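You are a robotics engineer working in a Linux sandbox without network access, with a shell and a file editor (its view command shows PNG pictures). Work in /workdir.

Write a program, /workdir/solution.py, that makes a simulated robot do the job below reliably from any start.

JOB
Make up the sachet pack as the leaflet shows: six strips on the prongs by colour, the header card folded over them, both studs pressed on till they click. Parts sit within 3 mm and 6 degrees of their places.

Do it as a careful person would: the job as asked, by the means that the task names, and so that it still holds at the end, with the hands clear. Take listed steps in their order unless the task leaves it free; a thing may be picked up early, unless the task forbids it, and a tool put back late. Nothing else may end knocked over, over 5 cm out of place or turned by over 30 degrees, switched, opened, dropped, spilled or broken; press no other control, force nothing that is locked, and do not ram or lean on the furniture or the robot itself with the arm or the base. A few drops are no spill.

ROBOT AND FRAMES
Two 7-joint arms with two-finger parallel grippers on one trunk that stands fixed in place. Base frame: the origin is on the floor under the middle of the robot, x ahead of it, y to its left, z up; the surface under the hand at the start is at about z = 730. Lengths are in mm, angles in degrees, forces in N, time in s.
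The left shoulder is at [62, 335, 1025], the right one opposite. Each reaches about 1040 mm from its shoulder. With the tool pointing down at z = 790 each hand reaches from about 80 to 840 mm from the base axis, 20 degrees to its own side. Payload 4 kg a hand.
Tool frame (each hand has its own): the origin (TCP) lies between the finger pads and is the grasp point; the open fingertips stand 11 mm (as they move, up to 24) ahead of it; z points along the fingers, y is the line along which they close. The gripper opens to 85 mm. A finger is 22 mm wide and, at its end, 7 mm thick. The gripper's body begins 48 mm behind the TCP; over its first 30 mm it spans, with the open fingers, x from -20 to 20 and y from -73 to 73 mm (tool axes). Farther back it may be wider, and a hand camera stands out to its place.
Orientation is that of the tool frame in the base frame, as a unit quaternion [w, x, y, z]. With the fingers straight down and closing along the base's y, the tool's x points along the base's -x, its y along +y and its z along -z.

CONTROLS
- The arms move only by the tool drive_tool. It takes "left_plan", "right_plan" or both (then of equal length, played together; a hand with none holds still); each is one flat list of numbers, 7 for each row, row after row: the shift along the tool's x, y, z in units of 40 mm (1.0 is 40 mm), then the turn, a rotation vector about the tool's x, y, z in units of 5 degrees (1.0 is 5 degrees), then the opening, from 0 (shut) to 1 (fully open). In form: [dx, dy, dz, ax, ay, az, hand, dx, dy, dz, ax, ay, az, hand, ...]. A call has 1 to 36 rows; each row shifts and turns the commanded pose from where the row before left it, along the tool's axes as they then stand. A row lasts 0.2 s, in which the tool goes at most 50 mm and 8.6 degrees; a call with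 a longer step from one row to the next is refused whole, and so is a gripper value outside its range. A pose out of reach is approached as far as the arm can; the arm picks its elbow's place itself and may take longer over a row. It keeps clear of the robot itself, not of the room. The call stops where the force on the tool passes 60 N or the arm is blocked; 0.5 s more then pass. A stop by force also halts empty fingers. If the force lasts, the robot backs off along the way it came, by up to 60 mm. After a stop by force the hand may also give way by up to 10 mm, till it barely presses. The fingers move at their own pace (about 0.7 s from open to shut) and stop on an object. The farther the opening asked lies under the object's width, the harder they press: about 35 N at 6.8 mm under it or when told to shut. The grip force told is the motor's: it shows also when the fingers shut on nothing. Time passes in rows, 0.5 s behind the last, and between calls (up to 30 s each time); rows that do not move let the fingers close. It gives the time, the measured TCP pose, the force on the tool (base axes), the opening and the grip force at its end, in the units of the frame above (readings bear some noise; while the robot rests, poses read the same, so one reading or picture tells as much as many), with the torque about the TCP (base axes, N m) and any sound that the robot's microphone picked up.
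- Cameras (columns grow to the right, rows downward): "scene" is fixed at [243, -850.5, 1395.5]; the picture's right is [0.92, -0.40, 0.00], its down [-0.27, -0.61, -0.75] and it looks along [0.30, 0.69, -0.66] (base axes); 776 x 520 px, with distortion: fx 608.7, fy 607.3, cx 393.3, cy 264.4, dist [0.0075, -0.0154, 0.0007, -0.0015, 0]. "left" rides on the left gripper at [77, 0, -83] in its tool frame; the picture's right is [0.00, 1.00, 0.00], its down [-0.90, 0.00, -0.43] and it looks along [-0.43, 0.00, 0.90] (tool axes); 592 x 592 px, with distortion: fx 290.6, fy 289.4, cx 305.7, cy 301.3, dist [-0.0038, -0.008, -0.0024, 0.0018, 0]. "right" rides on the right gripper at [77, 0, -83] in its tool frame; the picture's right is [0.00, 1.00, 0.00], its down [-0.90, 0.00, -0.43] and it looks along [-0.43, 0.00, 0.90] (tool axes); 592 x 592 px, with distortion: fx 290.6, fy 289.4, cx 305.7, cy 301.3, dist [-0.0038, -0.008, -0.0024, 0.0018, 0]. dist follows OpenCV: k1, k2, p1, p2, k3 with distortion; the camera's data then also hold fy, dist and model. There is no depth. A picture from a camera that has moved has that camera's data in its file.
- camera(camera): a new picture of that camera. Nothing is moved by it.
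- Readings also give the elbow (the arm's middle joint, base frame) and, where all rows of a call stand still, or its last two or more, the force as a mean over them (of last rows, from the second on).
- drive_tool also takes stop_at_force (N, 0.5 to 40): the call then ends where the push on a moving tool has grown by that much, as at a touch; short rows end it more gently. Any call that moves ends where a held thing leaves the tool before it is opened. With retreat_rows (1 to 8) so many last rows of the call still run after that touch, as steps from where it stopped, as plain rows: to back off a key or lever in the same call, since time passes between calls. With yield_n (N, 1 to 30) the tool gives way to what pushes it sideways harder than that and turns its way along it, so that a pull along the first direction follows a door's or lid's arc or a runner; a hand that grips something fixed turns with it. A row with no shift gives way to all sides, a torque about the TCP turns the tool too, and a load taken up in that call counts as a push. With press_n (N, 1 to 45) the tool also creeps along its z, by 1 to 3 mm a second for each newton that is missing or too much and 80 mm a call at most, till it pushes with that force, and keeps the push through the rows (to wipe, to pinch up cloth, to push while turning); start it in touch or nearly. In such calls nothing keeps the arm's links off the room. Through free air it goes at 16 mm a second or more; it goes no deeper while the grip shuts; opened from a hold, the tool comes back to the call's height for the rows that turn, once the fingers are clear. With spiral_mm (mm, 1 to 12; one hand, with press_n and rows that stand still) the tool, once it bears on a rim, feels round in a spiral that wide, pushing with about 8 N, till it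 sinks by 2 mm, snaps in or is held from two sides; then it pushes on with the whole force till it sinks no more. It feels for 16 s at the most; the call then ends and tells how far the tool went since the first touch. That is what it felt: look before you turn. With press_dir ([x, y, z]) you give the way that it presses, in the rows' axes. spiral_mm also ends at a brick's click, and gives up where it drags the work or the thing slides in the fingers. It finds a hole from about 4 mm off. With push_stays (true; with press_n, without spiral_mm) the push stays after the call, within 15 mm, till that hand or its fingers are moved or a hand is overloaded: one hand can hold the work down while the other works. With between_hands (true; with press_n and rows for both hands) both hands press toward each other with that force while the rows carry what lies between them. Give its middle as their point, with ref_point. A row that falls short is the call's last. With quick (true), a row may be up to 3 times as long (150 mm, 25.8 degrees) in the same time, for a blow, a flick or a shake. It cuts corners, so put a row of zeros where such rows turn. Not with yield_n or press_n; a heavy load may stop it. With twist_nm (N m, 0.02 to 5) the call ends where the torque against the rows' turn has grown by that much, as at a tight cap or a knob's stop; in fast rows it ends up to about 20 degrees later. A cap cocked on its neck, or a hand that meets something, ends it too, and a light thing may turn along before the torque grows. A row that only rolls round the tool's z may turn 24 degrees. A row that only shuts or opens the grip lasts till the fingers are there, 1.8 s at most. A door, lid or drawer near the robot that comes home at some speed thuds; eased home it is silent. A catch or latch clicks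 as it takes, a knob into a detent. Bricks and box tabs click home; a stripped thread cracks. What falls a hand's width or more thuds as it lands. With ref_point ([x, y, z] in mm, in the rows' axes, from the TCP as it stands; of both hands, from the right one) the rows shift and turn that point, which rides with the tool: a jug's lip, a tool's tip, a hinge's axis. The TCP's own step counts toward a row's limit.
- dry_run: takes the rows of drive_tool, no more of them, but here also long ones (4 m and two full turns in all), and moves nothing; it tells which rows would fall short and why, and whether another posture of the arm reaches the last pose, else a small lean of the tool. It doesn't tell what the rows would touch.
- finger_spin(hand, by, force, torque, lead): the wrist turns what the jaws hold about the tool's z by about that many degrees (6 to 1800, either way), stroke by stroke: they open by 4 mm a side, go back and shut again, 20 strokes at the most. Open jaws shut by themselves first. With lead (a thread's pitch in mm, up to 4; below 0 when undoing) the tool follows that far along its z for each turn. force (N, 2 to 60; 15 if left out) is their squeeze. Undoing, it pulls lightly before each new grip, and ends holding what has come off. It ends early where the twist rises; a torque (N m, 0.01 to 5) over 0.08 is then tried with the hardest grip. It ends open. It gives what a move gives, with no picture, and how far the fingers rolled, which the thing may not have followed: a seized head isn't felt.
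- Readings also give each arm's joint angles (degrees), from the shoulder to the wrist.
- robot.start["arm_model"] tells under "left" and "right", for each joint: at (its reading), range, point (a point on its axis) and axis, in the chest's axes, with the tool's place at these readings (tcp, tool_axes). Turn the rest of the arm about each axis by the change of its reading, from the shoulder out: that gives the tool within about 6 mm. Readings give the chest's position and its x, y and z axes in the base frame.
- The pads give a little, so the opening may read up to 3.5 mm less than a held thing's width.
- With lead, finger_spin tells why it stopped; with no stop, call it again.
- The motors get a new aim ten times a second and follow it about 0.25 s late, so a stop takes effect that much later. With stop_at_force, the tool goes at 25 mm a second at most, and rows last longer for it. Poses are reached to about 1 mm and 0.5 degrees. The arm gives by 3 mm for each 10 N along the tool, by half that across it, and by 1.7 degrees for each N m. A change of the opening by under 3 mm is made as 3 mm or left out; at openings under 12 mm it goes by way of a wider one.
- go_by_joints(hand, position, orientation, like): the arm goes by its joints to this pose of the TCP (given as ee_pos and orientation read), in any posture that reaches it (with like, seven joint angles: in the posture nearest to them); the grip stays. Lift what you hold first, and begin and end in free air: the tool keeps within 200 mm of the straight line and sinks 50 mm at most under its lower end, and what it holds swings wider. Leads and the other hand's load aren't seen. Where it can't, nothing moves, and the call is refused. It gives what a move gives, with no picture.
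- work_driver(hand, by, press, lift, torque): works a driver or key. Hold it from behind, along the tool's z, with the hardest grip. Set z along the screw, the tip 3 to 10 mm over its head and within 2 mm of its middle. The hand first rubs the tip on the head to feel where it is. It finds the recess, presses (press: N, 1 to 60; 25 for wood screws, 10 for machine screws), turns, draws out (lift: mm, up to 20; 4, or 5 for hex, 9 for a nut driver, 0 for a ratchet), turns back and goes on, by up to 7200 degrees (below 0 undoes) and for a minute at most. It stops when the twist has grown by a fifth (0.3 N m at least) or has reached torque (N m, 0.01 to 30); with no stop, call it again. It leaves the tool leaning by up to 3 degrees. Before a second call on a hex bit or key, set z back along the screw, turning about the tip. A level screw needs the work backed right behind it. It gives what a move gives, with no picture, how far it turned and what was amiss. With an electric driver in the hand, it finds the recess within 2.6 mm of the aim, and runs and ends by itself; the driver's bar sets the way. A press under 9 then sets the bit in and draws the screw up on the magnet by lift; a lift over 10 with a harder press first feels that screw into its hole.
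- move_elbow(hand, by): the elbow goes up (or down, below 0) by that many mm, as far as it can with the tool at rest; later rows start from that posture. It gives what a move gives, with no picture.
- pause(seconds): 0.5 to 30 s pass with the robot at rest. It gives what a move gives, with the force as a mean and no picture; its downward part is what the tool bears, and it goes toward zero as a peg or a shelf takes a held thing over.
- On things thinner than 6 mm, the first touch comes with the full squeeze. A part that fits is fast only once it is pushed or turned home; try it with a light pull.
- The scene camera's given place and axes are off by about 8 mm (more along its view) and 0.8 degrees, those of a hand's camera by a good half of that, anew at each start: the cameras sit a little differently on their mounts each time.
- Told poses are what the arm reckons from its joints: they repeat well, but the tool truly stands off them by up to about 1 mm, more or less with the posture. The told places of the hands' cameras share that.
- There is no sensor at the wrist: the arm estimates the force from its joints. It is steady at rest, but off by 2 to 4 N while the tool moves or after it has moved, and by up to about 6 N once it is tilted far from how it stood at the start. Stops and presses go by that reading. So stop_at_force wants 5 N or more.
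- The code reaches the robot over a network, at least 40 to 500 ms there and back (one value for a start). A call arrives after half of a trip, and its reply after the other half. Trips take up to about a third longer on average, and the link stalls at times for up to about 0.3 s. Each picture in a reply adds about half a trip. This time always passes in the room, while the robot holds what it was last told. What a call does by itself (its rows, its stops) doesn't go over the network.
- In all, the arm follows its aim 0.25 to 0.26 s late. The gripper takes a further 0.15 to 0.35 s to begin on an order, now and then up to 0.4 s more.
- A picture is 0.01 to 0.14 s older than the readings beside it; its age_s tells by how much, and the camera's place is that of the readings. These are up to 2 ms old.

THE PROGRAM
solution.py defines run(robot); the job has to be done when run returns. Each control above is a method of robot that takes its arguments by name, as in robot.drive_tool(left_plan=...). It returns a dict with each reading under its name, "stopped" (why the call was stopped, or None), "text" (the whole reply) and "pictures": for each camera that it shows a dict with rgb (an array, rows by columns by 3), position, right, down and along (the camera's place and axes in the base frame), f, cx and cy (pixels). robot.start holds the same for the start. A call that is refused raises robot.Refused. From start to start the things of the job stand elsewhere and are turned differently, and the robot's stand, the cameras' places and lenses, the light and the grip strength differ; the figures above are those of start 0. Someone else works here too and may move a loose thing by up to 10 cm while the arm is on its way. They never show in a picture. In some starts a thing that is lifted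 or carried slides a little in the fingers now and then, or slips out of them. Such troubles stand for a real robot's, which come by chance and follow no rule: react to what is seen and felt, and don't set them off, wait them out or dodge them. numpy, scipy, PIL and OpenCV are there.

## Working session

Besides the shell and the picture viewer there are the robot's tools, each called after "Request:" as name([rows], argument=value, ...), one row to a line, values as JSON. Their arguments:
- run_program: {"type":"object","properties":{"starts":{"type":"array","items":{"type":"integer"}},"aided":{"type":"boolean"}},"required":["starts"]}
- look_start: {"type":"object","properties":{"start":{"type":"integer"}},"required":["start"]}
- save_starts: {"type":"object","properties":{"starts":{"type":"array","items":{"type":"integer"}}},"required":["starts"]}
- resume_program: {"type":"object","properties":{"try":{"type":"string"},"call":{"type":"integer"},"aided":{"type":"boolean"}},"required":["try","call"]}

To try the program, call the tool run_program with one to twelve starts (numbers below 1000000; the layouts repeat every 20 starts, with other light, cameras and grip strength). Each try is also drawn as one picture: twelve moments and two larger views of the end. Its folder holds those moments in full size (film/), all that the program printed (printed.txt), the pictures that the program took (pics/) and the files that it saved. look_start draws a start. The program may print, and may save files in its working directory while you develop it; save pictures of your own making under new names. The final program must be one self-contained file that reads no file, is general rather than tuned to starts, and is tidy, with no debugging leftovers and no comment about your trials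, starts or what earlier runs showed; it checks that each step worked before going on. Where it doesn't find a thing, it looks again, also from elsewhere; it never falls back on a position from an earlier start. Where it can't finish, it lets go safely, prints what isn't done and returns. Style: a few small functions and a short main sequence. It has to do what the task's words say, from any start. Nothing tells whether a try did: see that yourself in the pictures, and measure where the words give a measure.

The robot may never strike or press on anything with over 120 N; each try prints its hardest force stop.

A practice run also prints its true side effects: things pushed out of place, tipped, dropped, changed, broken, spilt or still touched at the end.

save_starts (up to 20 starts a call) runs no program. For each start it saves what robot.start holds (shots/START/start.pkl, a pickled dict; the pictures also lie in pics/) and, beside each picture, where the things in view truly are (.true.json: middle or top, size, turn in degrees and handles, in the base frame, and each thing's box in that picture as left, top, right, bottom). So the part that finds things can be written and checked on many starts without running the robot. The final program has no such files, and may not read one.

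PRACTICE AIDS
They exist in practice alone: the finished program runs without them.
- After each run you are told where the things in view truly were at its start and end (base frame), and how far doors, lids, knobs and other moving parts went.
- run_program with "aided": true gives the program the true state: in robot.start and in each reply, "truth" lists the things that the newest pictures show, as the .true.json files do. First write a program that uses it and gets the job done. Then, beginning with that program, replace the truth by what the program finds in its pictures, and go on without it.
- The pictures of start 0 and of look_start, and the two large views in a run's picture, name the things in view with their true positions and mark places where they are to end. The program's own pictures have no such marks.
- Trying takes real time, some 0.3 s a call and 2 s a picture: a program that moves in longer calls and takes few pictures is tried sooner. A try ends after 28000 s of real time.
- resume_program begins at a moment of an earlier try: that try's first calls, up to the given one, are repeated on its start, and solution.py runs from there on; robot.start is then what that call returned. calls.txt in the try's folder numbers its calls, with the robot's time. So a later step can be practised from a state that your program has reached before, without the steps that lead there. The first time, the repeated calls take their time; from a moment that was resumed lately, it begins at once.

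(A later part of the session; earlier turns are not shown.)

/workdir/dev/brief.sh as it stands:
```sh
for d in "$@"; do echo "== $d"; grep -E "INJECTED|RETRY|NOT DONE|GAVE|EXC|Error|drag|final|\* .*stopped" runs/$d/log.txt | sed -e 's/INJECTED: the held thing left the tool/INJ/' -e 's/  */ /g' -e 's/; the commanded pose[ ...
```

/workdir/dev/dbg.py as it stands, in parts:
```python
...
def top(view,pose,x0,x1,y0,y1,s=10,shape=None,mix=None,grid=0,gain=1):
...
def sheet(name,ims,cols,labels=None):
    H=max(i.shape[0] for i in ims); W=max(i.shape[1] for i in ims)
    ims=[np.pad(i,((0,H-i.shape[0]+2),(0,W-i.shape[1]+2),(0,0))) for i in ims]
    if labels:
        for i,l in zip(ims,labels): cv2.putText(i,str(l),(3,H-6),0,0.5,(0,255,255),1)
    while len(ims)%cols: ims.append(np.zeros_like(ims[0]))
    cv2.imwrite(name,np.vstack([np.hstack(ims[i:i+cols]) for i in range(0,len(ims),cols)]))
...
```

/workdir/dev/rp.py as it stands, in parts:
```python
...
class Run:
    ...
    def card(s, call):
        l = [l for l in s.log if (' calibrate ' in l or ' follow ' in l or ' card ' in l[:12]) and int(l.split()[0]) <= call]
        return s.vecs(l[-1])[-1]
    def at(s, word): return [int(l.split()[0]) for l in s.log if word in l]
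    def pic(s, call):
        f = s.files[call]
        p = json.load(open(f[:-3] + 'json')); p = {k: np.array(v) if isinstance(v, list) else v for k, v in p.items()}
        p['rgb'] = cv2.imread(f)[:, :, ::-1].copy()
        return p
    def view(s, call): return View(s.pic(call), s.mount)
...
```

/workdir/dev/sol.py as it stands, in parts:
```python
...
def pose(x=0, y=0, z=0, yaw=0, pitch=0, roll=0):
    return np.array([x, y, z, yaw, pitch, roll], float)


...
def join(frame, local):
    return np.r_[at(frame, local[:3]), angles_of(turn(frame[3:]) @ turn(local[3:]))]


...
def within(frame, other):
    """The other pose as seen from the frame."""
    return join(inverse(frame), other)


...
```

Request:
run_program(starts=[1,2,5,6,7,8], aided=true)

```text
start 1: the program ran to its end; ended at 289 s after 205 calls; force stops 0; side effects: none; picture: runs/019_start1/film.png
truly, at the start (base frame, mm): pepper strip middle [450.0, -105.0, 754.0], turned -90.0 degrees; pepper strip middle [450.0, -423.0, 754.0], turned -90.0 degrees; turmeric strip middle [450.0, -37.0, 754.0], turned -90.0 degrees; turmeric strip middle [450.0, -491.0, 754.0], turned -90.0 degrees; chilli strip middle [450.0, 31.0, 754.0], turned -90.0 degrees; chilli strip middle [450.0, -355.0, 754.0], turned -90.0 degrees; fastener stud middle [545.0, -147.0, 746.0], turned 171.0 degrees; fastener stud middle [542.0, -300.0, 746.0], turned -173.0 degrees; header card middle [476.0, -230.0, 764.0], turned -90.0 degrees; second sachet of the first chilli strip middle [402.0, 31.0, 754.0], turned to 0.0 degrees (shut -60.0, open 60.0); second sachet of the other chilli strip middle [402.0, -355.0, 754.0], turned to 0.0 degrees (shut -60.0, open 60.0); third sachet of the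 first chilli strip middle [362.0, 31.0, 754.0], turned to -0.0 degrees (shut -60.0, open 60.0); header card spine middle [501.0, -230.0, 755.0], turned to -0.0 degrees (shut 90.0, open 0.0); third sachet of the other chilli strip middle [362.0, -355.0, 754.0], turned to -0.0 degrees (shut -60.0, open 60.0); header card front middle [526.0, -230.0, 755.0], turned to -0.0 degrees (shut 90.0, open 0.0); second sachet of the other pepper strip middle [402.0, -423.0, 754.0], turned to 0.0 degrees (shut -60.0, open 60.0)
truly, at the end (base frame, mm): pepper strip middle [455.0, -230.0, 756.0], turned -90.0 degrees; pepper strip middle [450.0, -423.0, 754.0], turned -90.0 degrees; turmeric strip middle [450.0, -37.0, 754.0], turned -90.0 degrees; turmeric strip middle [450.0, -491.0, 754.0], turned -90.0 degrees; chilli strip middle [450.0, 31.0, 754.0], turned -90.0 degrees; chilli strip middle [450.0, -355.0, 754.0], turned -90.0 degrees; fastener stud middle [545.0, -147.0, 746.0], turned 171.0 degrees; fastener stud middle [542.0, -300.0, 746.0], turned -173.0 degrees; header card middle [476.0, -230.0, 766.0], turned -92.0 degrees; header card spine middle [502.0, -231.0, 760.0], turned to 1.1 degrees (shut 90.0, open 0.0); header card front middle [527.0, -232.0, 763.0], turned to 0.4 degrees (shut 90.0, open 0.0); second sachet of the first pepper strip middle [409.0, -230.0, 744.0], turned to -14.7 degrees (shut -60.0, open 60.0); third sachet of the first pepper strip middle [369.0, -231.0, 742.0], turned to -6.0 degrees (shut -60.0, open 60.0); sachet pack work board middle [405.0, -230.0, 744.0], turned -90.0 degrees; second sachet of the other chilli strip middle [402.0, -355.0, 754.0], turned to 0.0 degrees (shut -60.0, open 60.0); third sachet of the other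 chilli strip middle [362.0, -355.0, 754.0], turned to -0.0 degrees (shut -60.0, open 60.0)
truly, parts that move: second sachet of the first chilli strip turns from -60 (shut) to 60 (open) degrees: 0 at the start, 0 to 0 on the way, 0 at the end; second sachet of the other chilli strip turns from -60 (shut) to 60 (open) degrees: 0 at the start, 0 to 0 on the way, 0 at the end; third sachet of the first chilli strip turns from -60 (shut) to 60 (open) degrees: -0 at the start, -0 to -0 on the way, -0 at the end; header card spine turns from 90 (shut) to 0 (open) degrees: -0 at the start, -0.1 to 1.3 on the way, 1.1 at the end; third sachet of the other chilli strip turns from -60 (shut) to 60 (open) degrees: -0 at the start, -0 to -0 on the way, -0 at the end; header card front turns from 90 (shut) to 0 (open) degrees: -0 at the start, -0 to 0.4 on the way, 0.4 at the end; second sachet of the other pepper strip turns from -60 (shut) to 60 (open) degrees: 0 at the start, 0 to 0 on the way, 0 at the end; kitchen scale tare button slides from 0 (shut) to 2 (open) mm: -0 at the start, -0 to -0 on the way, -0 at the end
Stopped, as the part slipped out of the fingers. Not done: the left pepper strip, the right pepper strip, lining up the pepper, the left turmeric strip, the right turmeric strip, lining up the turmeric, the left chilli strip, the right chilli strip, lining up the chilli, the fold with the first stud, the second stud, the last check
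retries 10 injected 4

start 2: the program ran to its end; ended at 393 s after 237 calls; force stops 0; side effects: none; picture: runs/019_start2/film.png
truly, at the start (base frame, mm): pepper strip middle [450.0, -105.0, 754.0], turned -90.0 degrees; pepper strip middle [450.0, -423.0, 754.0], turned -90.0 degrees; turmeric strip middle [450.0, -37.0, 754.0], turned -90.0 degrees; turmeric strip middle [450.0, -491.0, 754.0], turned -90.0 degrees; chilli strip middle [450.0, 31.0, 754.0], turned -90.0 degrees; chilli strip middle [450.0, -355.0, 754.0], turned -90.0 degrees; fastener stud middle [547.0, -106.0, 746.0], turned -56.0 degrees; fastener stud middle [528.0, -307.0, 746.0], turned 30.0 degrees; header card front middle [526.0, -230.0, 755.0], turned to -0.0 degrees (shut 90.0, open 0.0); header card middle [476.0, -230.0, 764.0], turned -90.0 degrees; header card spine middle [501.0, -230.0, 755.0], turned to -0.0 degrees (shut 90.0, open 0.0); second sachet of the other chilli strip middle [402.0, -355.0, 754.0], turned to 0.0 degrees (shut -60.0, open 60.0); second sachet of the other pepper strip middle [402.0, -423.0, 754.0], turned to 0.0 degrees (shut -60.0, open 60.0); sachet pack leaflet middle [739.0, -182.0, 863.0], turned -81.0 degrees; third sachet of the other chilli strip middle [362.0, -355.0, 754.0], turned to -0.0 degrees (shut -60.0, open 60.0); sachet pack work board middle [405.0, -230.0, 744.0], turned -90.0 degrees
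truly, at the end (base frame, mm): pepper strip middle [459.0, -205.0, 757.0], turned -90.0 degrees; pepper strip middle [447.0, -271.0, 769.0], turned -4.0 degrees; turmeric strip middle [450.0, -37.0, 754.0], turned -90.0 degrees; turmeric strip middle [450.0, -491.0, 754.0], turned -90.0 degrees; chilli strip middle [450.0, 31.0, 754.0], turned -90.0 degrees; chilli strip middle [450.0, -355.0, 754.0], turned -90.0 degrees; fastener stud middle [547.0, -106.0, 746.0], turned -56.0 degrees; fastener stud middle [528.0, -307.0, 746.0], turned 30.0 degrees; second sachet of the other pepper strip middle [399.0, -268.0, 765.0], turned to -4.6 degrees (shut -60.0, open 60.0); header card middle [476.0, -230.0, 764.0], turned -90.0 degrees; second sachet of the first pepper strip middle [411.0, -205.0, 757.0], turned to 0.0 degrees (shut -60.0, open 60.0); third sachet of the other pepper strip middle [360.0, -268.0, 761.0], turned to -0.6 degrees (shut -60.0, open 60.0); third sachet of the first pepper strip middle [371.0, -205.0, 757.0], turned to -0.0 degrees (shut -60.0, open 60.0); header card spine middle [501.0, -230.0, 755.0], turned to -0.0 degrees (shut 90.0, open 0.0); header card front middle [526.0, -230.0, 755.0], turned to -0.0 degrees (shut 90.0, open 0.0); last sachet of the first pepper strip middle [331.0, -205.0, 757.0], turned to 0.0 degrees (shut -60.0, open 60.0)
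truly, parts that move: header card front turns from 90 (shut) to 0 (open) degrees: -0 at the start, -0 to -0 on the way, -0 at the end; header card spine turns from 90 (shut) to 0 (open) degrees: -0 at the start, -0 to -0 on the way, -0 at the end; second sachet of the other chilli strip turns from -60 (shut) to 60 (open) degrees: 0 at the start, 0 to 0 on the way, 0 at the end; second sachet of the other pepper strip turns from -60 (shut) to 60 (open) degrees: 0 at the start, -5.6 to 59 on the way, -4.6 at the end; third sachet of the other chilli strip turns from -60 (shut) to 60 (open) degrees: -0 at the start, -0 to -0 on the way, -0 at the end; kitchen scale tare button slides from 0 (shut) to 2 (open) mm: -0 at the start, -0 to -0 on the way, -0 at the end; second sachet of the first pepper strip turns from -60 (shut) to 60 (open) degrees: 0 at the start, 0 to 55 on the way, 0 at the end; third sachet of the first pepper strip turns from -60 (shut) to 60 (open) degrees: -0 at the start, -10.7 to 15.2 on the way, -0 at the end
Stopped, as a pepper strip was not found. Not done: the right pepper strip, lining up the pepper, the left turmeric strip, the right turmeric strip, lining up the turmeric, the left chilli strip, the right chilli strip, lining up the chilli, the fold with the first stud, the second stud, the last check
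retries 10 injected 1

start 5: the program ran to its end; ended at 493 s after 258 calls; force stops 0; side effects: none; picture: runs/019_start5/film.png
truly, at the start (base frame, mm): pepper strip middle [450.0, -55.0, 754.0], turned -90.0 degrees; pepper strip middle [450.0, -373.0, 754.0], turned -90.0 degrees; turmeric strip middle [450.0, 13.0, 754.0], turned -90.0 degrees; turmeric strip middle [450.0, -441.0, 754.0], turned -90.0 degrees; chilli strip middle [450.0, 81.0, 754.0], turned -90.0 degrees; chilli strip middle [450.0, -305.0, 754.0], turned -90.0 degrees; fastener stud middle [577.0, -22.0, 746.0], turned 102.0 degrees; fastener stud middle [495.0, -255.0, 746.0], turned 151.0 degrees; second sachet of the first chilli strip middle [402.0, 81.0, 754.0], turned to 0.0 degrees (shut -60.0, open 60.0); third sachet of the first chilli strip middle [362.0, 81.0, 754.0], turned to -0.0 degrees (shut -60.0, open 60.0); header card middle [476.0, -180.0, 764.0], turned -90.0 degrees; second sachet of the first turmeric strip middle [402.0, 13.0, 754.0], turned to 0.0 degrees (shut -60.0, open 60.0); header card spine middle [501.0, -180.0, 755.0], turned to -0.0 degrees (shut 90.0, open 0.0); last sachet of the first chilli strip middle [322.0, 81.0, 754.0], turned to 0.0 degrees (shut -60.0, open 60.0); third sachet of the first turmeric strip middle [362.0, 13.0, 754.0], turned to -0.0 degrees (shut -60.0, open 60.0); header card front middle [526.0, -180.0, 755.0], turned to -0.0 degrees (shut 90.0, open 0.0)
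truly, at the end (base frame, mm): pepper strip middle [520.0, -74.0, 755.0], turned 67.0 degrees; pepper strip middle [461.0, -154.0, 757.0], turned -90.0 degrees; turmeric strip middle [450.0, 13.0, 754.0], turned -90.0 degrees; turmeric strip middle [450.0, -441.0, 754.0], turned -90.0 degrees; chilli strip middle [450.0, 81.0, 754.0], turned -90.0 degrees; chilli strip middle [450.0, -305.0, 754.0], turned -90.0 degrees; fastener stud middle [577.0, -22.0, 746.0], turned 102.0 degrees; fastener stud middle [495.0, -255.0, 746.0], turned 151.0 degrees; header card middle [476.0, -180.0, 764.0], turned -90.0 degrees; second sachet of the other chilli strip middle [402.0, -305.0, 754.0], turned to 0.0 degrees (shut -60.0, open 60.0); second sachet of the other pepper strip middle [412.0, -154.0, 757.0], turned to 0.0 degrees (shut -60.0, open 60.0); third sachet of the other chilli strip middle [362.0, -305.0, 754.0], turned to -0.0 degrees (shut -60.0, open 60.0); header card spine middle [501.0, -180.0, 755.0], turned to -0.0 degrees (shut 90.0, open 0.0); third sachet of the other pepper strip middle [372.0, -154.0, 757.0], turned to -0.0 degrees (shut -60.0, open 60.0); header card front middle [526.0, -180.0, 755.0], turned to -0.0 degrees (shut 90.0, open 0.0); last sachet of the other chilli strip middle [322.0, -305.0, 754.0], turned to 0.0 degrees (shut -60.0, open 60.0)
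truly, parts that move: second sachet of the first chilli strip turns from -60 (shut) to 60 (open) degrees: 0 at the start, 0 to 0 on the way, 0 at the end; third sachet of the first chilli strip turns from -60 (shut) to 60 (open) degrees: -0 at the start, -0 to -0 on the way, -0 at the end; second sachet of the first turmeric strip turns from -60 (shut) to 60 (open) degrees: 0 at the start, 0 to 0 on the way, 0 at the end; header card spine turns from 90 (shut) to 0 (open) degrees: -0 at the start, -0 to -0 on the way, -0 at the end; last sachet of the first chilli strip turns from -60 (shut) to 60 (open) degrees: 0 at the start, 0 to 0 on the way, 0 at the end; third sachet of the first turmeric strip turns from -60 (shut) to 60 (open) degrees: -0 at the start, -0 to -0 on the way, -0 at the end; header card front turns from 90 (shut) to 0 (open) degrees: -0 at the start, -0 to -0 on the way, -0 at the end; kitchen scale tare button slides from 0 (shut) to 2 (open) mm: -0 at the start, -0 to -0 on the way, -0 at the end
Stopped, as a pepper strip was not found. Not done: the right pepper strip, lining up the pepper, the left turmeric strip, the right turmeric strip, lining up the turmeric, the left chilli strip, the right chilli strip, lining up the chilli, the fold with the first stud, the second stud, the last check
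retries 11 injected 1

start 6: the program ran to its end; ended at 206 s after 124 calls; force stops 0; side effects: none; picture: runs/019_start6/film.png
truly, at the start (base frame, mm): pepper strip middle [450.0, -105.0, 754.0], turned -90.0 degrees; pepper strip middle [450.0, -423.0, 754.0], turned -90.0 degrees; turmeric strip middle [450.0, -37.0, 754.0], turned -90.0 degrees; turmeric strip middle [450.0, -491.0, 754.0], turned -90.0 degrees; chilli strip middle [450.0, 31.0, 754.0], turned -90.0 degrees; chilli strip middle [450.0, -355.0, 754.0], turned -90.0 degrees; fastener stud middle [546.0, -60.0, 746.0], turned 156.0 degrees; fastener stud middle [509.0, -355.0, 746.0], turned -103.0 degrees; second sachet of the first chilli strip middle [402.0, 31.0, 754.0], turned to 0.0 degrees (shut -60.0, open 60.0); third sachet of the first chilli strip middle [362.0, 31.0, 754.0], turned to -0.0 degrees (shut -60.0, open 60.0); header card middle [476.0, -230.0, 764.0], turned -90.0 degrees; second sachet of the first turmeric strip middle [402.0, -37.0, 754.0], turned to 0.0 degrees (shut -60.0, open 60.0); kitchen scale tare button middle [564.0, 395.0, 779.0], slid to -0.0 (shut 0.0, open 2.0); header card spine middle [501.0, -230.0, 755.0], turned to -0.0 degrees (shut 90.0, open 0.0); last sachet of the first chilli strip middle [322.0, 31.0, 754.0], turned to 0.0 degrees (shut -60.0, open 60.0); header card front middle [526.0, -230.0, 755.0], turned to -0.0 degrees (shut 90.0, open 0.0)
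truly, at the end (base frame, mm): pepper strip middle [503.0, -116.0, 747.0], turned -100.0 degrees; pepper strip middle [450.0, -423.0, 754.0], turned -90.0 degrees; turmeric strip middle [450.0, -37.0, 754.0], turned -90.0 degrees; turmeric strip middle [450.0, -491.0, 754.0], turned -90.0 degrees; chilli strip middle [450.0, 31.0, 754.0], turned -90.0 degrees; chilli strip middle [450.0, -355.0, 754.0], turned -90.0 degrees; fastener stud middle [546.0, -60.0, 746.0], turned 156.0 degrees; fastener stud middle [509.0, -355.0, 746.0], turned -103.0 degrees; header card middle [476.0, -230.0, 764.0], turned -90.0 degrees; header card spine middle [501.0, -230.0, 755.0], turned to -0.0 degrees (shut 90.0, open 0.0); header card front middle [526.0, -230.0, 755.0], turned to -0.0 degrees (shut 90.0, open 0.0); sachet pack work board middle [405.0, -230.0, 744.0], turned -90.0 degrees; second sachet of the other chilli strip middle [402.0, -355.0, 754.0], turned to 0.0 degrees (shut -60.0, open 60.0); third sachet of the other chilli strip middle [362.0, -355.0, 754.0], turned to -0.0 degrees (shut -60.0, open 60.0); kitchen scale tare button middle [564.0, 395.0, 779.0], slid to -0.0 (shut 0.0, open 2.0); second sachet of the first pepper strip middle [456.0, -108.0, 754.0], turned to 12.9 degrees (shut -60.0, open 60.0)
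truly, parts that move: second sachet of the first chilli strip turns from -60 (shut) to 60 (open) degrees: 0 at the start, 0 to 0 on the way, 0 at the end; third sachet of the first chilli strip turns from -60 (shut) to 60 (open) degrees: -0 at the start, -0 to -0 on the way, -0 at the end; second sachet of the first turmeric strip turns from -60 (shut) to 60 (open) degrees: 0 at the start, 0 to 0 on the way, 0 at the end; kitchen scale tare button slides from 0 (shut) to 2 (open) mm: -0 at the start, -0 to -0 on the way, -0 at the end; header card spine turns from 90 (shut) to 0 (open) degrees: -0 at the start, -0 to -0 on the way, -0 at the end; last sachet of the first chilli strip turns from -60 (shut) to 60 (open) degrees: 0 at the start, 0 to 0 on the way, 0 at the end; header card front turns from 90 (shut) to 0 (open) degrees: -0 at the start, -0 to -0 on the way, -0 at the end; second sachet of the other chilli strip turns from -60 (shut) to 60 (open) degrees: 0 at the start, 0 to 0 on the way, 0 at the end
Stopped, as the strip is no longer where it was. Not done: the left pepper strip, the right pepper strip, lining up the pepper, the left turmeric strip, the right turmeric strip, lining up the turmeric, the left chilli strip, the right chilli strip, lining up the chilli, the fold with the first stud, the second stud, the last check
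retries 10 injected 1

start 7: the program ran to its end; ended at 750 s after 516 calls; force stops 0; side effects: none; picture: runs/019_start7/film.png
truly, at the start (base frame, mm): pepper strip middle [450.0, -105.0, 754.0], turned -90.0 degrees; pepper strip middle [450.0, -423.0, 754.0], turned -90.0 degrees; turmeric strip middle [450.0, -37.0, 754.0], turned -90.0 degrees; turmeric strip middle [450.0, -491.0, 754.0], turned -90.0 degrees; chilli strip middle [450.0, 31.0, 754.0], turned -90.0 degrees; chilli strip middle [450.0, -355.0, 754.0], turned -90.0 degrees; fastener stud middle [548.0, -73.0, 746.0], turned 135.0 degrees; fastener stud middle [513.0, -366.0, 746.0], turned -81.0 degrees; header card middle [476.0, -230.0, 764.0], turned -90.0 degrees; header card spine middle [501.0, -230.0, 755.0], turned to -0.0 degrees (shut 90.0, open 0.0); header card front middle [526.0, -230.0, 755.0], turned to -0.0 degrees (shut 90.0, open 0.0); second sachet of the first chilli strip middle [402.0, 31.0, 754.0], turned to 0.0 degrees (shut -60.0, open 60.0); second sachet of the other chilli strip middle [402.0, -355.0, 754.0], turned to 0.0 degrees (shut -60.0, open 60.0); sachet pack work board middle [405.0, -230.0, 744.0], turned -90.0 degrees; second sachet of the first turmeric strip middle [402.0, -37.0, 754.0], turned to 0.0 degrees (shut -60.0, open 60.0); third sachet of the other chilli strip middle [362.0, -355.0, 754.0], turned to -0.0 degrees (shut -60.0, open 60.0)
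truly, at the end (base frame, mm): pepper strip middle [462.0, -204.0, 757.0], turned -91.0 degrees; pepper strip middle [460.0, -255.0, 757.0], turned -91.0 degrees; turmeric strip middle [462.0, -203.0, 761.0], turned -91.0 degrees; turmeric strip middle [461.0, -255.0, 761.0], turned -91.0 degrees; chilli strip middle [461.0, -203.0, 765.0], turned -92.0 degrees; chilli strip middle [461.0, -255.0, 765.0], turned -91.0 degrees; fastener stud middle [554.0, -262.0, 746.0], turned 165.0 degrees; fastener stud middle [480.0, -256.0, 776.0], turned -80.0 degrees; second sachet of the other chilli strip middle [413.0, -255.0, 765.0], turned to 0.0 degrees (shut -60.0, open 60.0); header card front middle [475.0, -230.0, 769.0], turned to 86.0 degrees (shut 90.0, open 0.0); second sachet of the other turmeric strip middle [413.0, -255.0, 761.0], turned to 0.0 degrees (shut -60.0, open 60.0); second sachet of the first chilli strip middle [412.0, -201.0, 765.0], turned to 0.0 degrees (shut -60.0, open 60.0); third sachet of the other chilli strip middle [373.0, -254.0, 765.0], turned to -0.0 degrees (shut -60.0, open 60.0); second sachet of the first turmeric strip middle [413.0, -203.0, 761.0], turned to 0.0 degrees (shut -60.0, open 60.0); second sachet of the other pepper strip middle [412.0, -255.0, 757.0], turned to 0.0 degrees (shut -60.0, open 60.0); third sachet of the other turmeric strip middle [373.0, -254.0, 761.0], turned to -0.0 degrees (shut -60.0, open 60.0)
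truly, parts that move: header card spine turns from 90 (shut) to 0 (open) degrees: -0 at the start, -0 to 97.5 on the way, 92.9 at the end; header card front turns from 90 (shut) to 0 (open) degrees: -0 at the start, -0 to 94.4 on the way, 86 at the end; second sachet of the first chilli strip turns from -60 (shut) to 60 (open) degrees: 0 at the start, -6.6 to 57.8 on the way, 0 at the end; second sachet of the other chilli strip turns from -60 (shut) to 60 (open) degrees: 0 at the start, -1.3 to 57.5 on the way, 0 at the end; second sachet of the first turmeric strip turns from -60 (shut) to 60 (open) degrees: 0 at the start, -25.3 to 57.3 on the way, 0 at the end; third sachet of the other chilli strip turns from -60 (shut) to 60 (open) degrees: -0 at the start, -9.6 to 16 on the way, -0 at the end; kitchen scale tare button slides from 0 (shut) to 2 (open) mm: -0 at the start, -0 to -0 on the way, -0 at the end; second sachet of the first pepper strip turns from -60 (shut) to 60 (open) degrees: 0 at the start, -22.6 to 57.4 on the way, 0 at the end
Stopped, as the stud is no longer where it was. Not done: the second stud, the last check
retries 19 injected 9

start 8: the program ran to its end; ended at 484 s after 270 calls; force stops 0; side effects: none; picture: runs/019_start8/film.png
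truly, at the start (base frame, mm): pepper strip middle [450.0, -105.0, 754.0], turned -90.0 degrees; pepper strip middle [450.0, -423.0, 754.0], turned -90.0 degrees; turmeric strip middle [450.0, -37.0, 754.0], turned -90.0 degrees; turmeric strip middle [450.0, -491.0, 754.0], turned -90.0 degrees; chilli strip middle [450.0, 31.0, 754.0], turned -90.0 degrees; chilli strip middle [450.0, -355.0, 754.0], turned -90.0 degrees; fastener stud middle [559.0, -94.0, 746.0], turned 178.0 degrees; fastener stud middle [577.0, -368.0, 746.0], turned 5.0 degrees; second sachet of the first chilli strip middle [402.0, 31.0, 754.0], turned to 0.0 degrees (shut -60.0, open 60.0); second sachet of the other pepper strip middle [402.0, -423.0, 754.0], turned to 0.0 degrees (shut -60.0, open 60.0); second sachet of the other turmeric strip middle [402.0, -491.0, 754.0], turned to 0.0 degrees (shut -60.0, open 60.0); second sachet of the other chilli strip middle [402.0, -355.0, 754.0], turned to 0.0 degrees (shut -60.0, open 60.0); second sachet of the first turmeric strip middle [402.0, -37.0, 754.0], turned to 0.0 degrees (shut -60.0, open 60.0); third sachet of the first chilli strip middle [362.0, 31.0, 754.0], turned to -0.0 degrees (shut -60.0, open 60.0); third sachet of the other pepper strip middle [362.0, -423.0, 754.0], turned to -0.0 degrees (shut -60.0, open 60.0); third sachet of the other turmeric strip middle [362.0, -491.0, 754.0], turned to -0.0 degrees (shut -60.0, open 60.0)
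truly, at the end (base frame, mm): pepper strip middle [478.0, -93.0, 755.0], turned 128.0 degrees; pepper strip middle [496.0, -230.0, 763.0], turned -90.0 degrees; turmeric strip middle [450.0, -37.0, 754.0], turned -90.0 degrees; turmeric strip middle [450.0, -491.0, 754.0], turned -90.0 degrees; chilli strip middle [450.0, 31.0, 754.0], turned -90.0 degrees; chilli strip middle [450.0, -355.0, 754.0], turned -90.0 degrees; fastener stud middle [559.0, -94.0, 746.0], turned 178.0 degrees; fastener stud middle [577.0, -368.0, 746.0], turned 5.0 degrees; header card middle [485.0, -230.0, 767.0], turned -90.0 degrees; second sachet of the other pepper strip middle [449.0, -230.0, 753.0], turned to 13.2 degrees (shut -60.0, open 60.0); header card spine middle [510.0, -230.0, 758.0], turned to 0.9 degrees (shut 90.0, open 0.0); third sachet of the other pepper strip middle [410.0, -231.0, 744.0], turned to -14.6 degrees (shut -60.0, open 60.0); header card front middle [536.0, -230.0, 759.0], turned to 0.6 degrees (shut 90.0, open 0.0); last sachet of the other pepper strip middle [370.0, -231.0, 742.0], turned to -5.6 degrees (shut -60.0, open 60.0); sachet pack work board middle [405.0, -230.0, 744.0], turned -90.0 degrees; second sachet of the other chilli strip middle [402.0, -355.0, 754.0], turned to 0.0 degrees (shut -60.0, open 60.0)
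truly, parts that move: second sachet of the first chilli strip turns from -60 (shut) to 60 (open) degrees: 0 at the start, 0 to 0 on the way, 0 at the end; second sachet of the other pepper strip turns from -60 (shut) to 60 (open) degrees: 0 at the start, -11.5 to 56.9 on the way, 13.2 at the end; second sachet of the other turmeric strip turns from -60 (shut) to 60 (open) degrees: 0 at the start, 0 to 0 on the way, 0 at the end; second sachet of the other chilli strip turns from -60 (shut) to 60 (open) degrees: 0 at the start, 0 to 0 on the way, 0 at the end; second sachet of the first turmeric strip turns from -60 (shut) to 60 (open) degrees: 0 at the start, 0 to 0 on the way, 0 at the end; third sachet of the first chilli strip turns from -60 (shut) to 60 (open) degrees: -0 at the start, -0 to -0 on the way, -0 at the end; third sachet of the other pepper strip turns from -60 (shut) to 60 (open) degrees: -0 at the start, -37.5 to 16 on the way, -14.6 at the end; third sachet of the other turmeric strip turns from -60 (shut) to 60 (open) degrees: -0 at the start, -0 to -0 on the way, -0 at the end
Stopped, as the fingers did not get the strip. Not done: the left pepper strip, the right pepper strip, lining up the pepper, the left turmeric strip, the right turmeric strip, lining up the turmeric, the left chilli strip, the right chilli strip, lining up the chilli, the fold with the first stud, the second stud, the last check
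retries 10 injected 2
```

```bash
cd /workdir; sh dev/brief.sh 019_start{1,2,5,6,7,8} | uniq -f1 | grep -v "touch" | cut -c1-130 | awk '{k=$0; sub(/^[0-9]+ /,"",k); if (k!=p) print; p=k}' | head -100; cat > /tmp/a.py <<'E'
import sys; sys.path.insert(0,'/workdir/dev')
from rp import *
ims=[];lab=[]
for s in sys.argv[1:]:
    r=Run(s)
    for call in r.at('left the tool'):
        if r.calls[call-2]['right_opening']<20: continue
        c=[c for c in r.cams if c>call][:1]
        if not c: continue
        v=r.view(c[0]); card=r.card(call)
        h=within(card,pose(*r.calls[call-1]['right_ee_pos']))[:3]
        ims.append(top(v,join(card,pose(0,0,-4)),-230,110,-300,300,s=0.55)); lab.append('%s %d %s'%(s[4:],call,h.round()))
sheet('v/a.png',ims,4,lab)
E
cp /tmp/a.py dev/drops.py; python dev/drops.py 019_start{1,2,5,6,7,8}
```

```text
== 019_start1
38 * [] INJ [440.3, -205.0, 813.2]
56 * ['heard: thud'] INJ [420.7, -205.2, 845.3]
74 * [] INJ [446.3, -204.9, 805.7]
93 drag [ 0.76 22.91 12.95 -17.47 -8.7 -10.28] 68 28.50 [-27.85 31.91 0. -17.47 0. 0. ]
94 RETRY the fingers did not get the strip
118 RETRY the strip is not on its prong
127 RETRY the strip is no longer where it was
150 RETRY the strip is not on its prong
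159 RETRY the strip is no longer where it was
183 RETRY the strip is not on its prong
198 * [] INJ [420.0, -206.3, 815.4]
203 NOT DONE the part slipped out of the fingers
== 019_start2
59 * ['heard: thud'] INJ [376.3, -256.9, 915.3]
82 RETRY a pepper strip was not found
111 RETRY the strip is no longer where it was
132 RETRY a pepper strip was not found
235 NOT DONE a pepper strip was not found
== 019_start5
36 * ['heard: thud'] INJ [437.3, -54.7, 914.7]
94 RETRY a pepper strip was not found
103 RETRY the strip is no longer where it was
123 RETRY a pepper strip was not found
213 RETRY the strip is no longer where it was
233 RETRY a pepper strip was not found
256 NOT DONE a pepper strip was not found
== 019_start6
36 * ['heard: thud'] INJ [435.7, -105.6, 915.3]
47 RETRY the strip is no longer where it was
122 NOT DONE the strip is no longer where it was
== 019_start7
57 * ['heard: thud'] INJ [389.4, -297.1, 915.0]
74 * [] INJ [374.8, -254.4, 914.7]
92 * [] INJ [448.2, -256.2, 807.9]
104 drag [ 5.6 -25.41 2. 0.39 0. 0. ] 68 28.30 [-24.4 -25.61 0. 0.39 0. 0. ]
105 RETRY the fingers did not get the strip
116 drag [ 5.32 -25.46 2. -0.45 0. 0. ] 68 28.30 [-24.68 -25.22 0. -0.45 0. 0. ]
117 RETRY the fingers did not get the strip
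128 drag [ 6.58 -25.06 2. -0.02 0. 0. ] 68 28.20 [-23.42 -25.04 0. -0.02 0. 0. ]
129 RETRY the fingers did not get the strip
178 * ['heard: thud'] INJ [406.7, -119.1, 915.7]
194 * [] INJ [494.2, -83.5, 871.6]
230 * ['heard: thud'] INJ [436.1, -491.7, 915.3]
375 RETRY the stud is no longer where it was
391 * [] INJ [481.4, -202.9, 822.3]
408 RETRY the fingers did not get the stud
430 RETRY the stud has shifted in the fingers
448 * [] INJ [509.2, -292.3, 821.4]
462 RETRY the stud is no longer where it was
498 * [] INJ [486.8, -223.5, 821.7]
511 RETRY the stud is no longer where it was
514 NOT DONE the stud is no longer where it was
== 019_start8
37 * ['heard: thud'] INJ [435.3, -105.4, 916.0]
69 * ['heard: thud'] INJ [373.6, -204.9, 914.1]
96 drag [ 4.26 -0.18 10.14 -0.07 -15.57 -0.57] 108 12.80 [55. 0. 0. 0. 0. 0.]
97 RETRY the fingers did not get the strip
123 drag [37.09 -0.03 8.68 0.15 -4.18 0.22] 108 12.90 [55. 0. 0. 0. 0. 0.]
124 RETRY the fingers did not get the strip
149 drag [38.8 0.88 11.31 0.14 -6.3 -0.03] 108 18.80 [55. 0. 0. 0. 0. 0.]
150 RETRY the fingers did not get the strip
175 drag [38.88 0.98 11.22 -0.12 -5.67 0.3 ] 108 12.90 [55. 0. 0. 0. 0. 0.]
176 RETRY the fingers did not get the strip
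201 drag [38.91 0.41 11.03 0.2 -5.77 1.56] 108 13.00 [55. 0. 0. 0. 0. 0.]
202 RETRY the fingers did not get the strip
212 drag [39.02 0.45 11.28 0.23 -5.7 -0.45] 108 13.00 [55. 0. 0. 0. 0. 0.]
213 RETRY the fingers did not get the strip
238 drag [38.65 0.35 11.34 -0.02 -5.91 -0.99] 108 13.50 [55. 0. 0. 0. 0. 0.]
239 RETRY the fingers did not get the strip
264 drag [39.2 -0.32 10.63 -0.01 -4.99 -0.23] 108 13.00 [55. 0. 0. 0. 0. 0.]
265 RETRY the fingers did not get the strip
268 NOT DONE the fingers did not get the stripTraceback (most recent call last):
  File "/workdir/dev/drops.py", line 7, in <module>
    if r.calls[call-2]['right_opening']<20: continue
       ~~~~~~~~~~~~~~~^^^^^^^^^^^^^^^^^
KeyError: 'right_opening'
```

View /workdir/v/a.png

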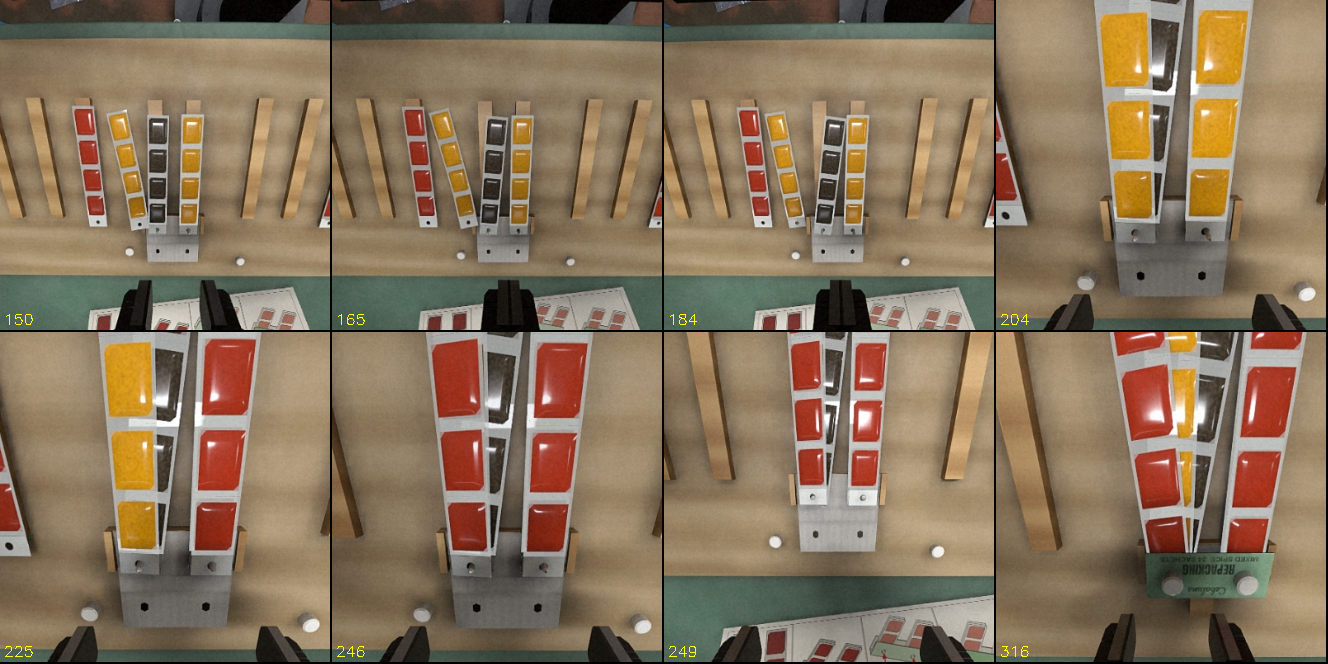

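```bash
cd /workdir; sed -i "s/if r.calls\[call-2\]\['right_opening'\]<20: continue/if r.calls[call-1]['right_opening']<22: continue/" dev/drops.py; python dev/drops.py 019_start{1,2,5,6,7,8}
```

```text
(no output)
```

View /workdir/v/a.png

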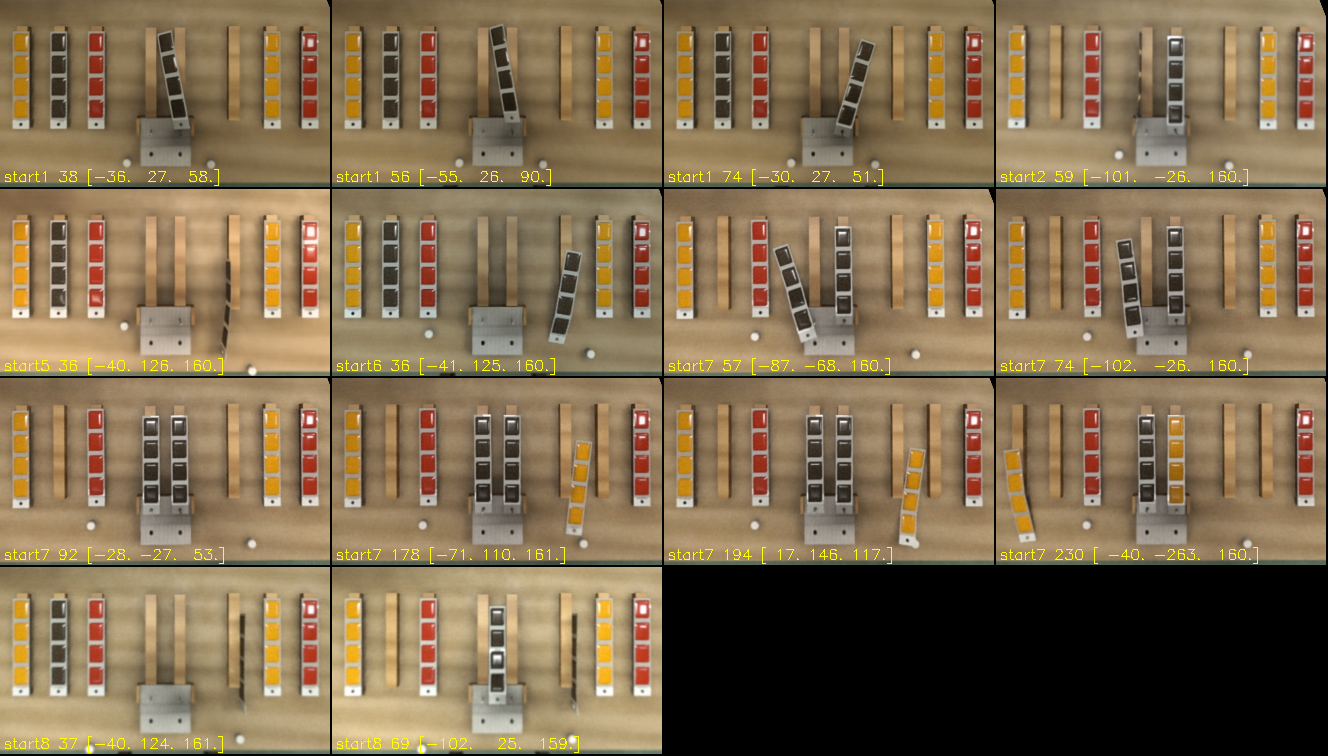

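```bash
cd /workdir; sed -n '/^74 /,/^160 /p' runs/019_start1/log.txt | cut -c1-130 | grep -v "\*"; echo; sed -n '/^36 /,/^60 /p' runs/019_start6/log.txt | cut -c1-130; echo;  sed -n '/^35[0-9] /,$p' runs/019_start7/log.txt | cut -c1-110 | grep -v "cover\| card " | head -70; cat > /tmp/a.py <<'E'
import sys; sys.path.insert(0,'/workdir/dev')
from rp import *
ims=[];lab=[]
for s,lo,hi in (('019_start1',80,126),('019_start6',42,47),('019_start7',365,375),('019_start7',500,511)):
    r=Run(s)
    for c in r.cams:
        if lo<=c<=hi:
            ims.append(cv2.resize(r.pic(c)['rgb'][:400,100:500,::-1],(265,265))); lab.append('%s %d'%(s[4:],c))
sheet('v/a.png',ims,5,lab)
E
python /tmp/a.py
```

```text
74 RETRY the part slipped out of the fingers
83 strip [  1.08  22.87  13.09 -17.48  -6.96 -10.88] 0.96 22.30
85 strip [  0.76  22.91  12.95 -17.47  -8.7  -10.28] 0.77 22.30
89 gripped 27.80 0.69
93 drag [  0.76  22.91  12.95 -17.47  -8.7  -10.28] 68 28.50 [-27.85  31.91   0.   -17.47   0.     0.  ]
94 RETRY the fingers did not get the strip
102 strip [-12.99  28.25  12.19 -19.38  -7.11  -7.53] 0.95 16.00
104 strip [-13.59  28.54  12.38 -19.23  -8.68  -6.3 ] 0.76 16.00
108 gripped 30.00 0.77
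108 held [ 34.05  -0.73 -18.08   0.77   1.6   -2.69] [ 0. -0.  0. -0.  0. -0.]
112   in hand [ 34.25  -0.65 -16.8    0.93  -0.41  -2.4 ] 0.68
118 follow 1.04 0.13 [ 476.07 -231.47  755.      0.11    0.      0.  ]
118 on prong [0.62 2.05 0.   1.81 0.   0.  ] 0.33 pepper
118 RETRY the strip is not on its prong
125 strip [  1.16  25.59  36.35  -0.61 -30.35  -0.87] 0.86 16.00
127 RETRY the strip is no longer where it was
134 strip [  0.76  25.41  36.3   -0.79 -30.17  -1.45] 0.89 16.00
136 strip [  1.01  25.48  35.53  -0.96 -30.11  -0.23] 0.90 16.00
140 gripped 30.00 0.78
140 held [ 33.14  -0.64 -16.28   0.45  -0.32   0.29] [ 0. -0.  0. -0.  0. -0.]
144   in hand [ 32.98  -0.67 -15.45   0.66  -2.9    0.41] 0.69
150 follow 0.47 0.18 [ 476.07 -231.47  755.      0.11    0.      0.  ]
150 on prong [0.25 1.96 0.   1.98 0.   0.  ] 0.35 pepper
150 RETRY the strip is not on its prong
157 strip [  1.37  25.31  36.21  -0.86 -30.09   1.11] 0.90 16.00
159 RETRY the strip is no longer where it was
166 strip [  0.46  25.76  37.12  -0.28 -31.8   -0.33] 0.88 16.00
168 strip [  1.06  25.48  35.43  -0.69 -30.31  -0.46] 0.94 16.00
172 gripped 30.00 0.80
172 held [ 35.24  -0.72 -16.26   0.66  -0.54  -0.07] [-0.  0. -0.  0.  0.  0.]
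176   in hand [ 34.35  -0.8  -15.67   0.36  -0.67  -0.37] 0.73
183 follow 4.14 0.17 [ 476.07 -231.47  755.      0.11    0.      0.  ]
183 on prong [2.03 1.83 0.   2.19 0.   0.  ] 0.41 pepper
183 RETRY the strip is not on its prong
190 strip [  0.1   25.39  34.23  -0.02 -30.62  -0.56] 0.92 16.00
192 strip [  0.25  25.51  33.42  -0.22 -30.18  -0.54] 0.93 16.00
196 gripped 30.00 0.55
198 RETRY the part slipped out of the fingers
203 NOT DONE the part slipped out of the fingers

36    * ['heard: thud'] INJECTED: the held thing left the tool [435.7, -105.6, 915.3]
36 RETRY the part slipped out of the fingers
37    * [] stopped in row 30 (right hand): the force on the tool changed by as much as was asked; the commanded pose now lies on t
45 strip [ 45.4  110.7  -11.5   -9.81  13.84  -0.66] 1.00 16.00
47 RETRY the strip is no longer where it was
54 strip [ 45.09 110.59 -11.35  -9.76  13.83  -0.49] 1.00 16.00
56 RETRY the strip is no longer where it was
63 strip [ 45.26 110.82 -11.3   -9.83  13.86  -0.3 ] 1.00 16.00
65 RETRY the strip is no longer where it was
72 strip [ 45.21 110.8  -11.2   -9.78  13.97  -0.3 ] 1.00 16.00
74 RETRY the strip is no longer where it was
81 strip [ 45.27 110.83 -11.34  -9.87  13.88  -0.64] 1.00 16.00
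83 RETRY the strip is no longer where it was
90 strip [ 45.39 110.91 -11.74  -9.66  13.88  -0.37] 1.00 16.00
92 RETRY the strip is no longer where it was
99 strip [ 45.11 110.82 -11.32  -9.85  13.76  -0.48] 1.00 16.00
101 RETRY the strip is no longer where it was
108 strip [ 45.17 110.63 -11.27  -9.83  13.92  -0.45] 1.00 16.00
110 RETRY the strip is no longer where it was
117 strip [ 45.23 110.71 -11.41  -9.74  14.02  -0.35] 1.00 16.00
119 RETRY the strip is no longer where it was
122 NOT DONE the strip is no longer where it was

350   stud [  37.33 -135.34   -4.5 ]
352   stud [  37.04 -135.1    -4.5 ]
354   stud at 0.11 0.24
359 held stud [ -0.67   0.38 -17.2   -0.     0.    -0.  ] [-0.48  0.38  0.   -0.    0.   -0.  ] 1.00
362    * ['heard: snap'] None [481.5, -256.6, 796.9]
362 pressed [ 0.52  0.18 -0.81 -0.15 -0.34 -0.11]
373   stud [  4. -26.  25.]
373   stud [-61.45 -23.    22.5 ]
373   stud [-60.25  10.89  -4.5 ]
373   stud [ 72.06 156.45  -4.5 ]
375 RETRY the stud is no longer where it was
383   stud [  4. -25.  25.]
383   stud [-61.34 -22.9   22.5 ]
383   stud [-58.95  11.02  -4.5 ]
383   stud [ 72.06 156.32  -4.5 ]
385   stud [ 71.86 156.41  -4.5 ]
387   stud at 0.11 0.26
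391    * [] INJECTED: the held thing left the tool [481.4, -202.9, 822.3]
394 RETRY the part slipped out of the fingers
402   stud [  5. -26.  25.]
402   stud [12.79 36.83 25.  ]
402   stud [-60.95 -22.81  22.5 ]
404   stud [11.31 36.2  25.  ]
406   stud at 0.10 0.18
408 RETRY the fingers did not get the stud
409    * [] stopped in row 3 (right hand): the force on the tool changed by as much as was asked; the commande
418   stud [  4. -26.  25.]
418   stud [11.38 36.69 25.  ]
418   stud [-61.5  -23.36  22.5 ]
420   stud [13.57 34.13 25.  ]
422   stud at 0.11 0.22
427 held stud [  3.9   -1.08 -17.19   0.     0.    -0.  ] [ 3.07 -1.08  0.01  0.    0.   -0.  ] 0.50
430 RETRY the stud has shifted in the fingers
438   stud [  4. -26.  25.]
438   stud [-60.13  11.3   -4.5 ]
438   stud [  65.06 -107.12   -4.5 ]
440   stud [  66.26 -109.53   -4.5 ]
442   stud at 0.08 0.15
447 held stud [ -0.48   0.03 -18.1    0.     0.     0.  ] [ 0.11  0.03 -0.    0.    0.    0.  ] 0.50
448    * [] INJECTED: the held thing left the tool [509.2, -292.3, 821.4]
448 RETRY the part slipped out of the fingers
458   stud [  4. -25.  25.]
458   stud [-61.32 -22.14  22.5 ]
458   stud [-60.47  11.85  -4.5 ]
458   stud [ 41.44 -21.75  -4.5 ]
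460   stud [ 39.77 -28.85  -4.5 ]
462   stud at -0.01 -0.08
462 RETRY the stud is no longer where it was
470   stud [  4. -26.  25.]
470   stud [-60.65 -22.93  22.5 ]
470   stud [-58.91  10.45  -4.5 ]
470   stud [ 33.26 -72.67  -4.5 ]
472 RETRY the stud is no longer where it was
480   stud [  4. -26.  25.]
480   stud [-60.98 -22.87  22.5 ]
480   stud [-60.61  10.62  -4.5 ]
480   stud [ 33.25 -73.28  -4.5 ]
482 RETRY the stud is no longer where it was
490   stud [  4. -26.  25.]
490   stud [-61.34 -22.99  22.5 ]
490   stud [ 32.9  -72.91  -4.5 ]
492   stud [ 32.16 -73.12  -4.5 ]
494   stud at 0.11 0.25
498    * [] INJECTED: the held thing left the tool [486.8, -223.5, 821.7]
501 RETRY the part slipped out of the fingers
509   stud [  4. -26.  25.]
509   stud [-60.87 -22.86  22.5 ]
509   stud [-57.86  10.18  -4.5 ]
509   stud [ 79.   -31.44  -4.5 ]
511 RETRY the stud is no longer where it was
```

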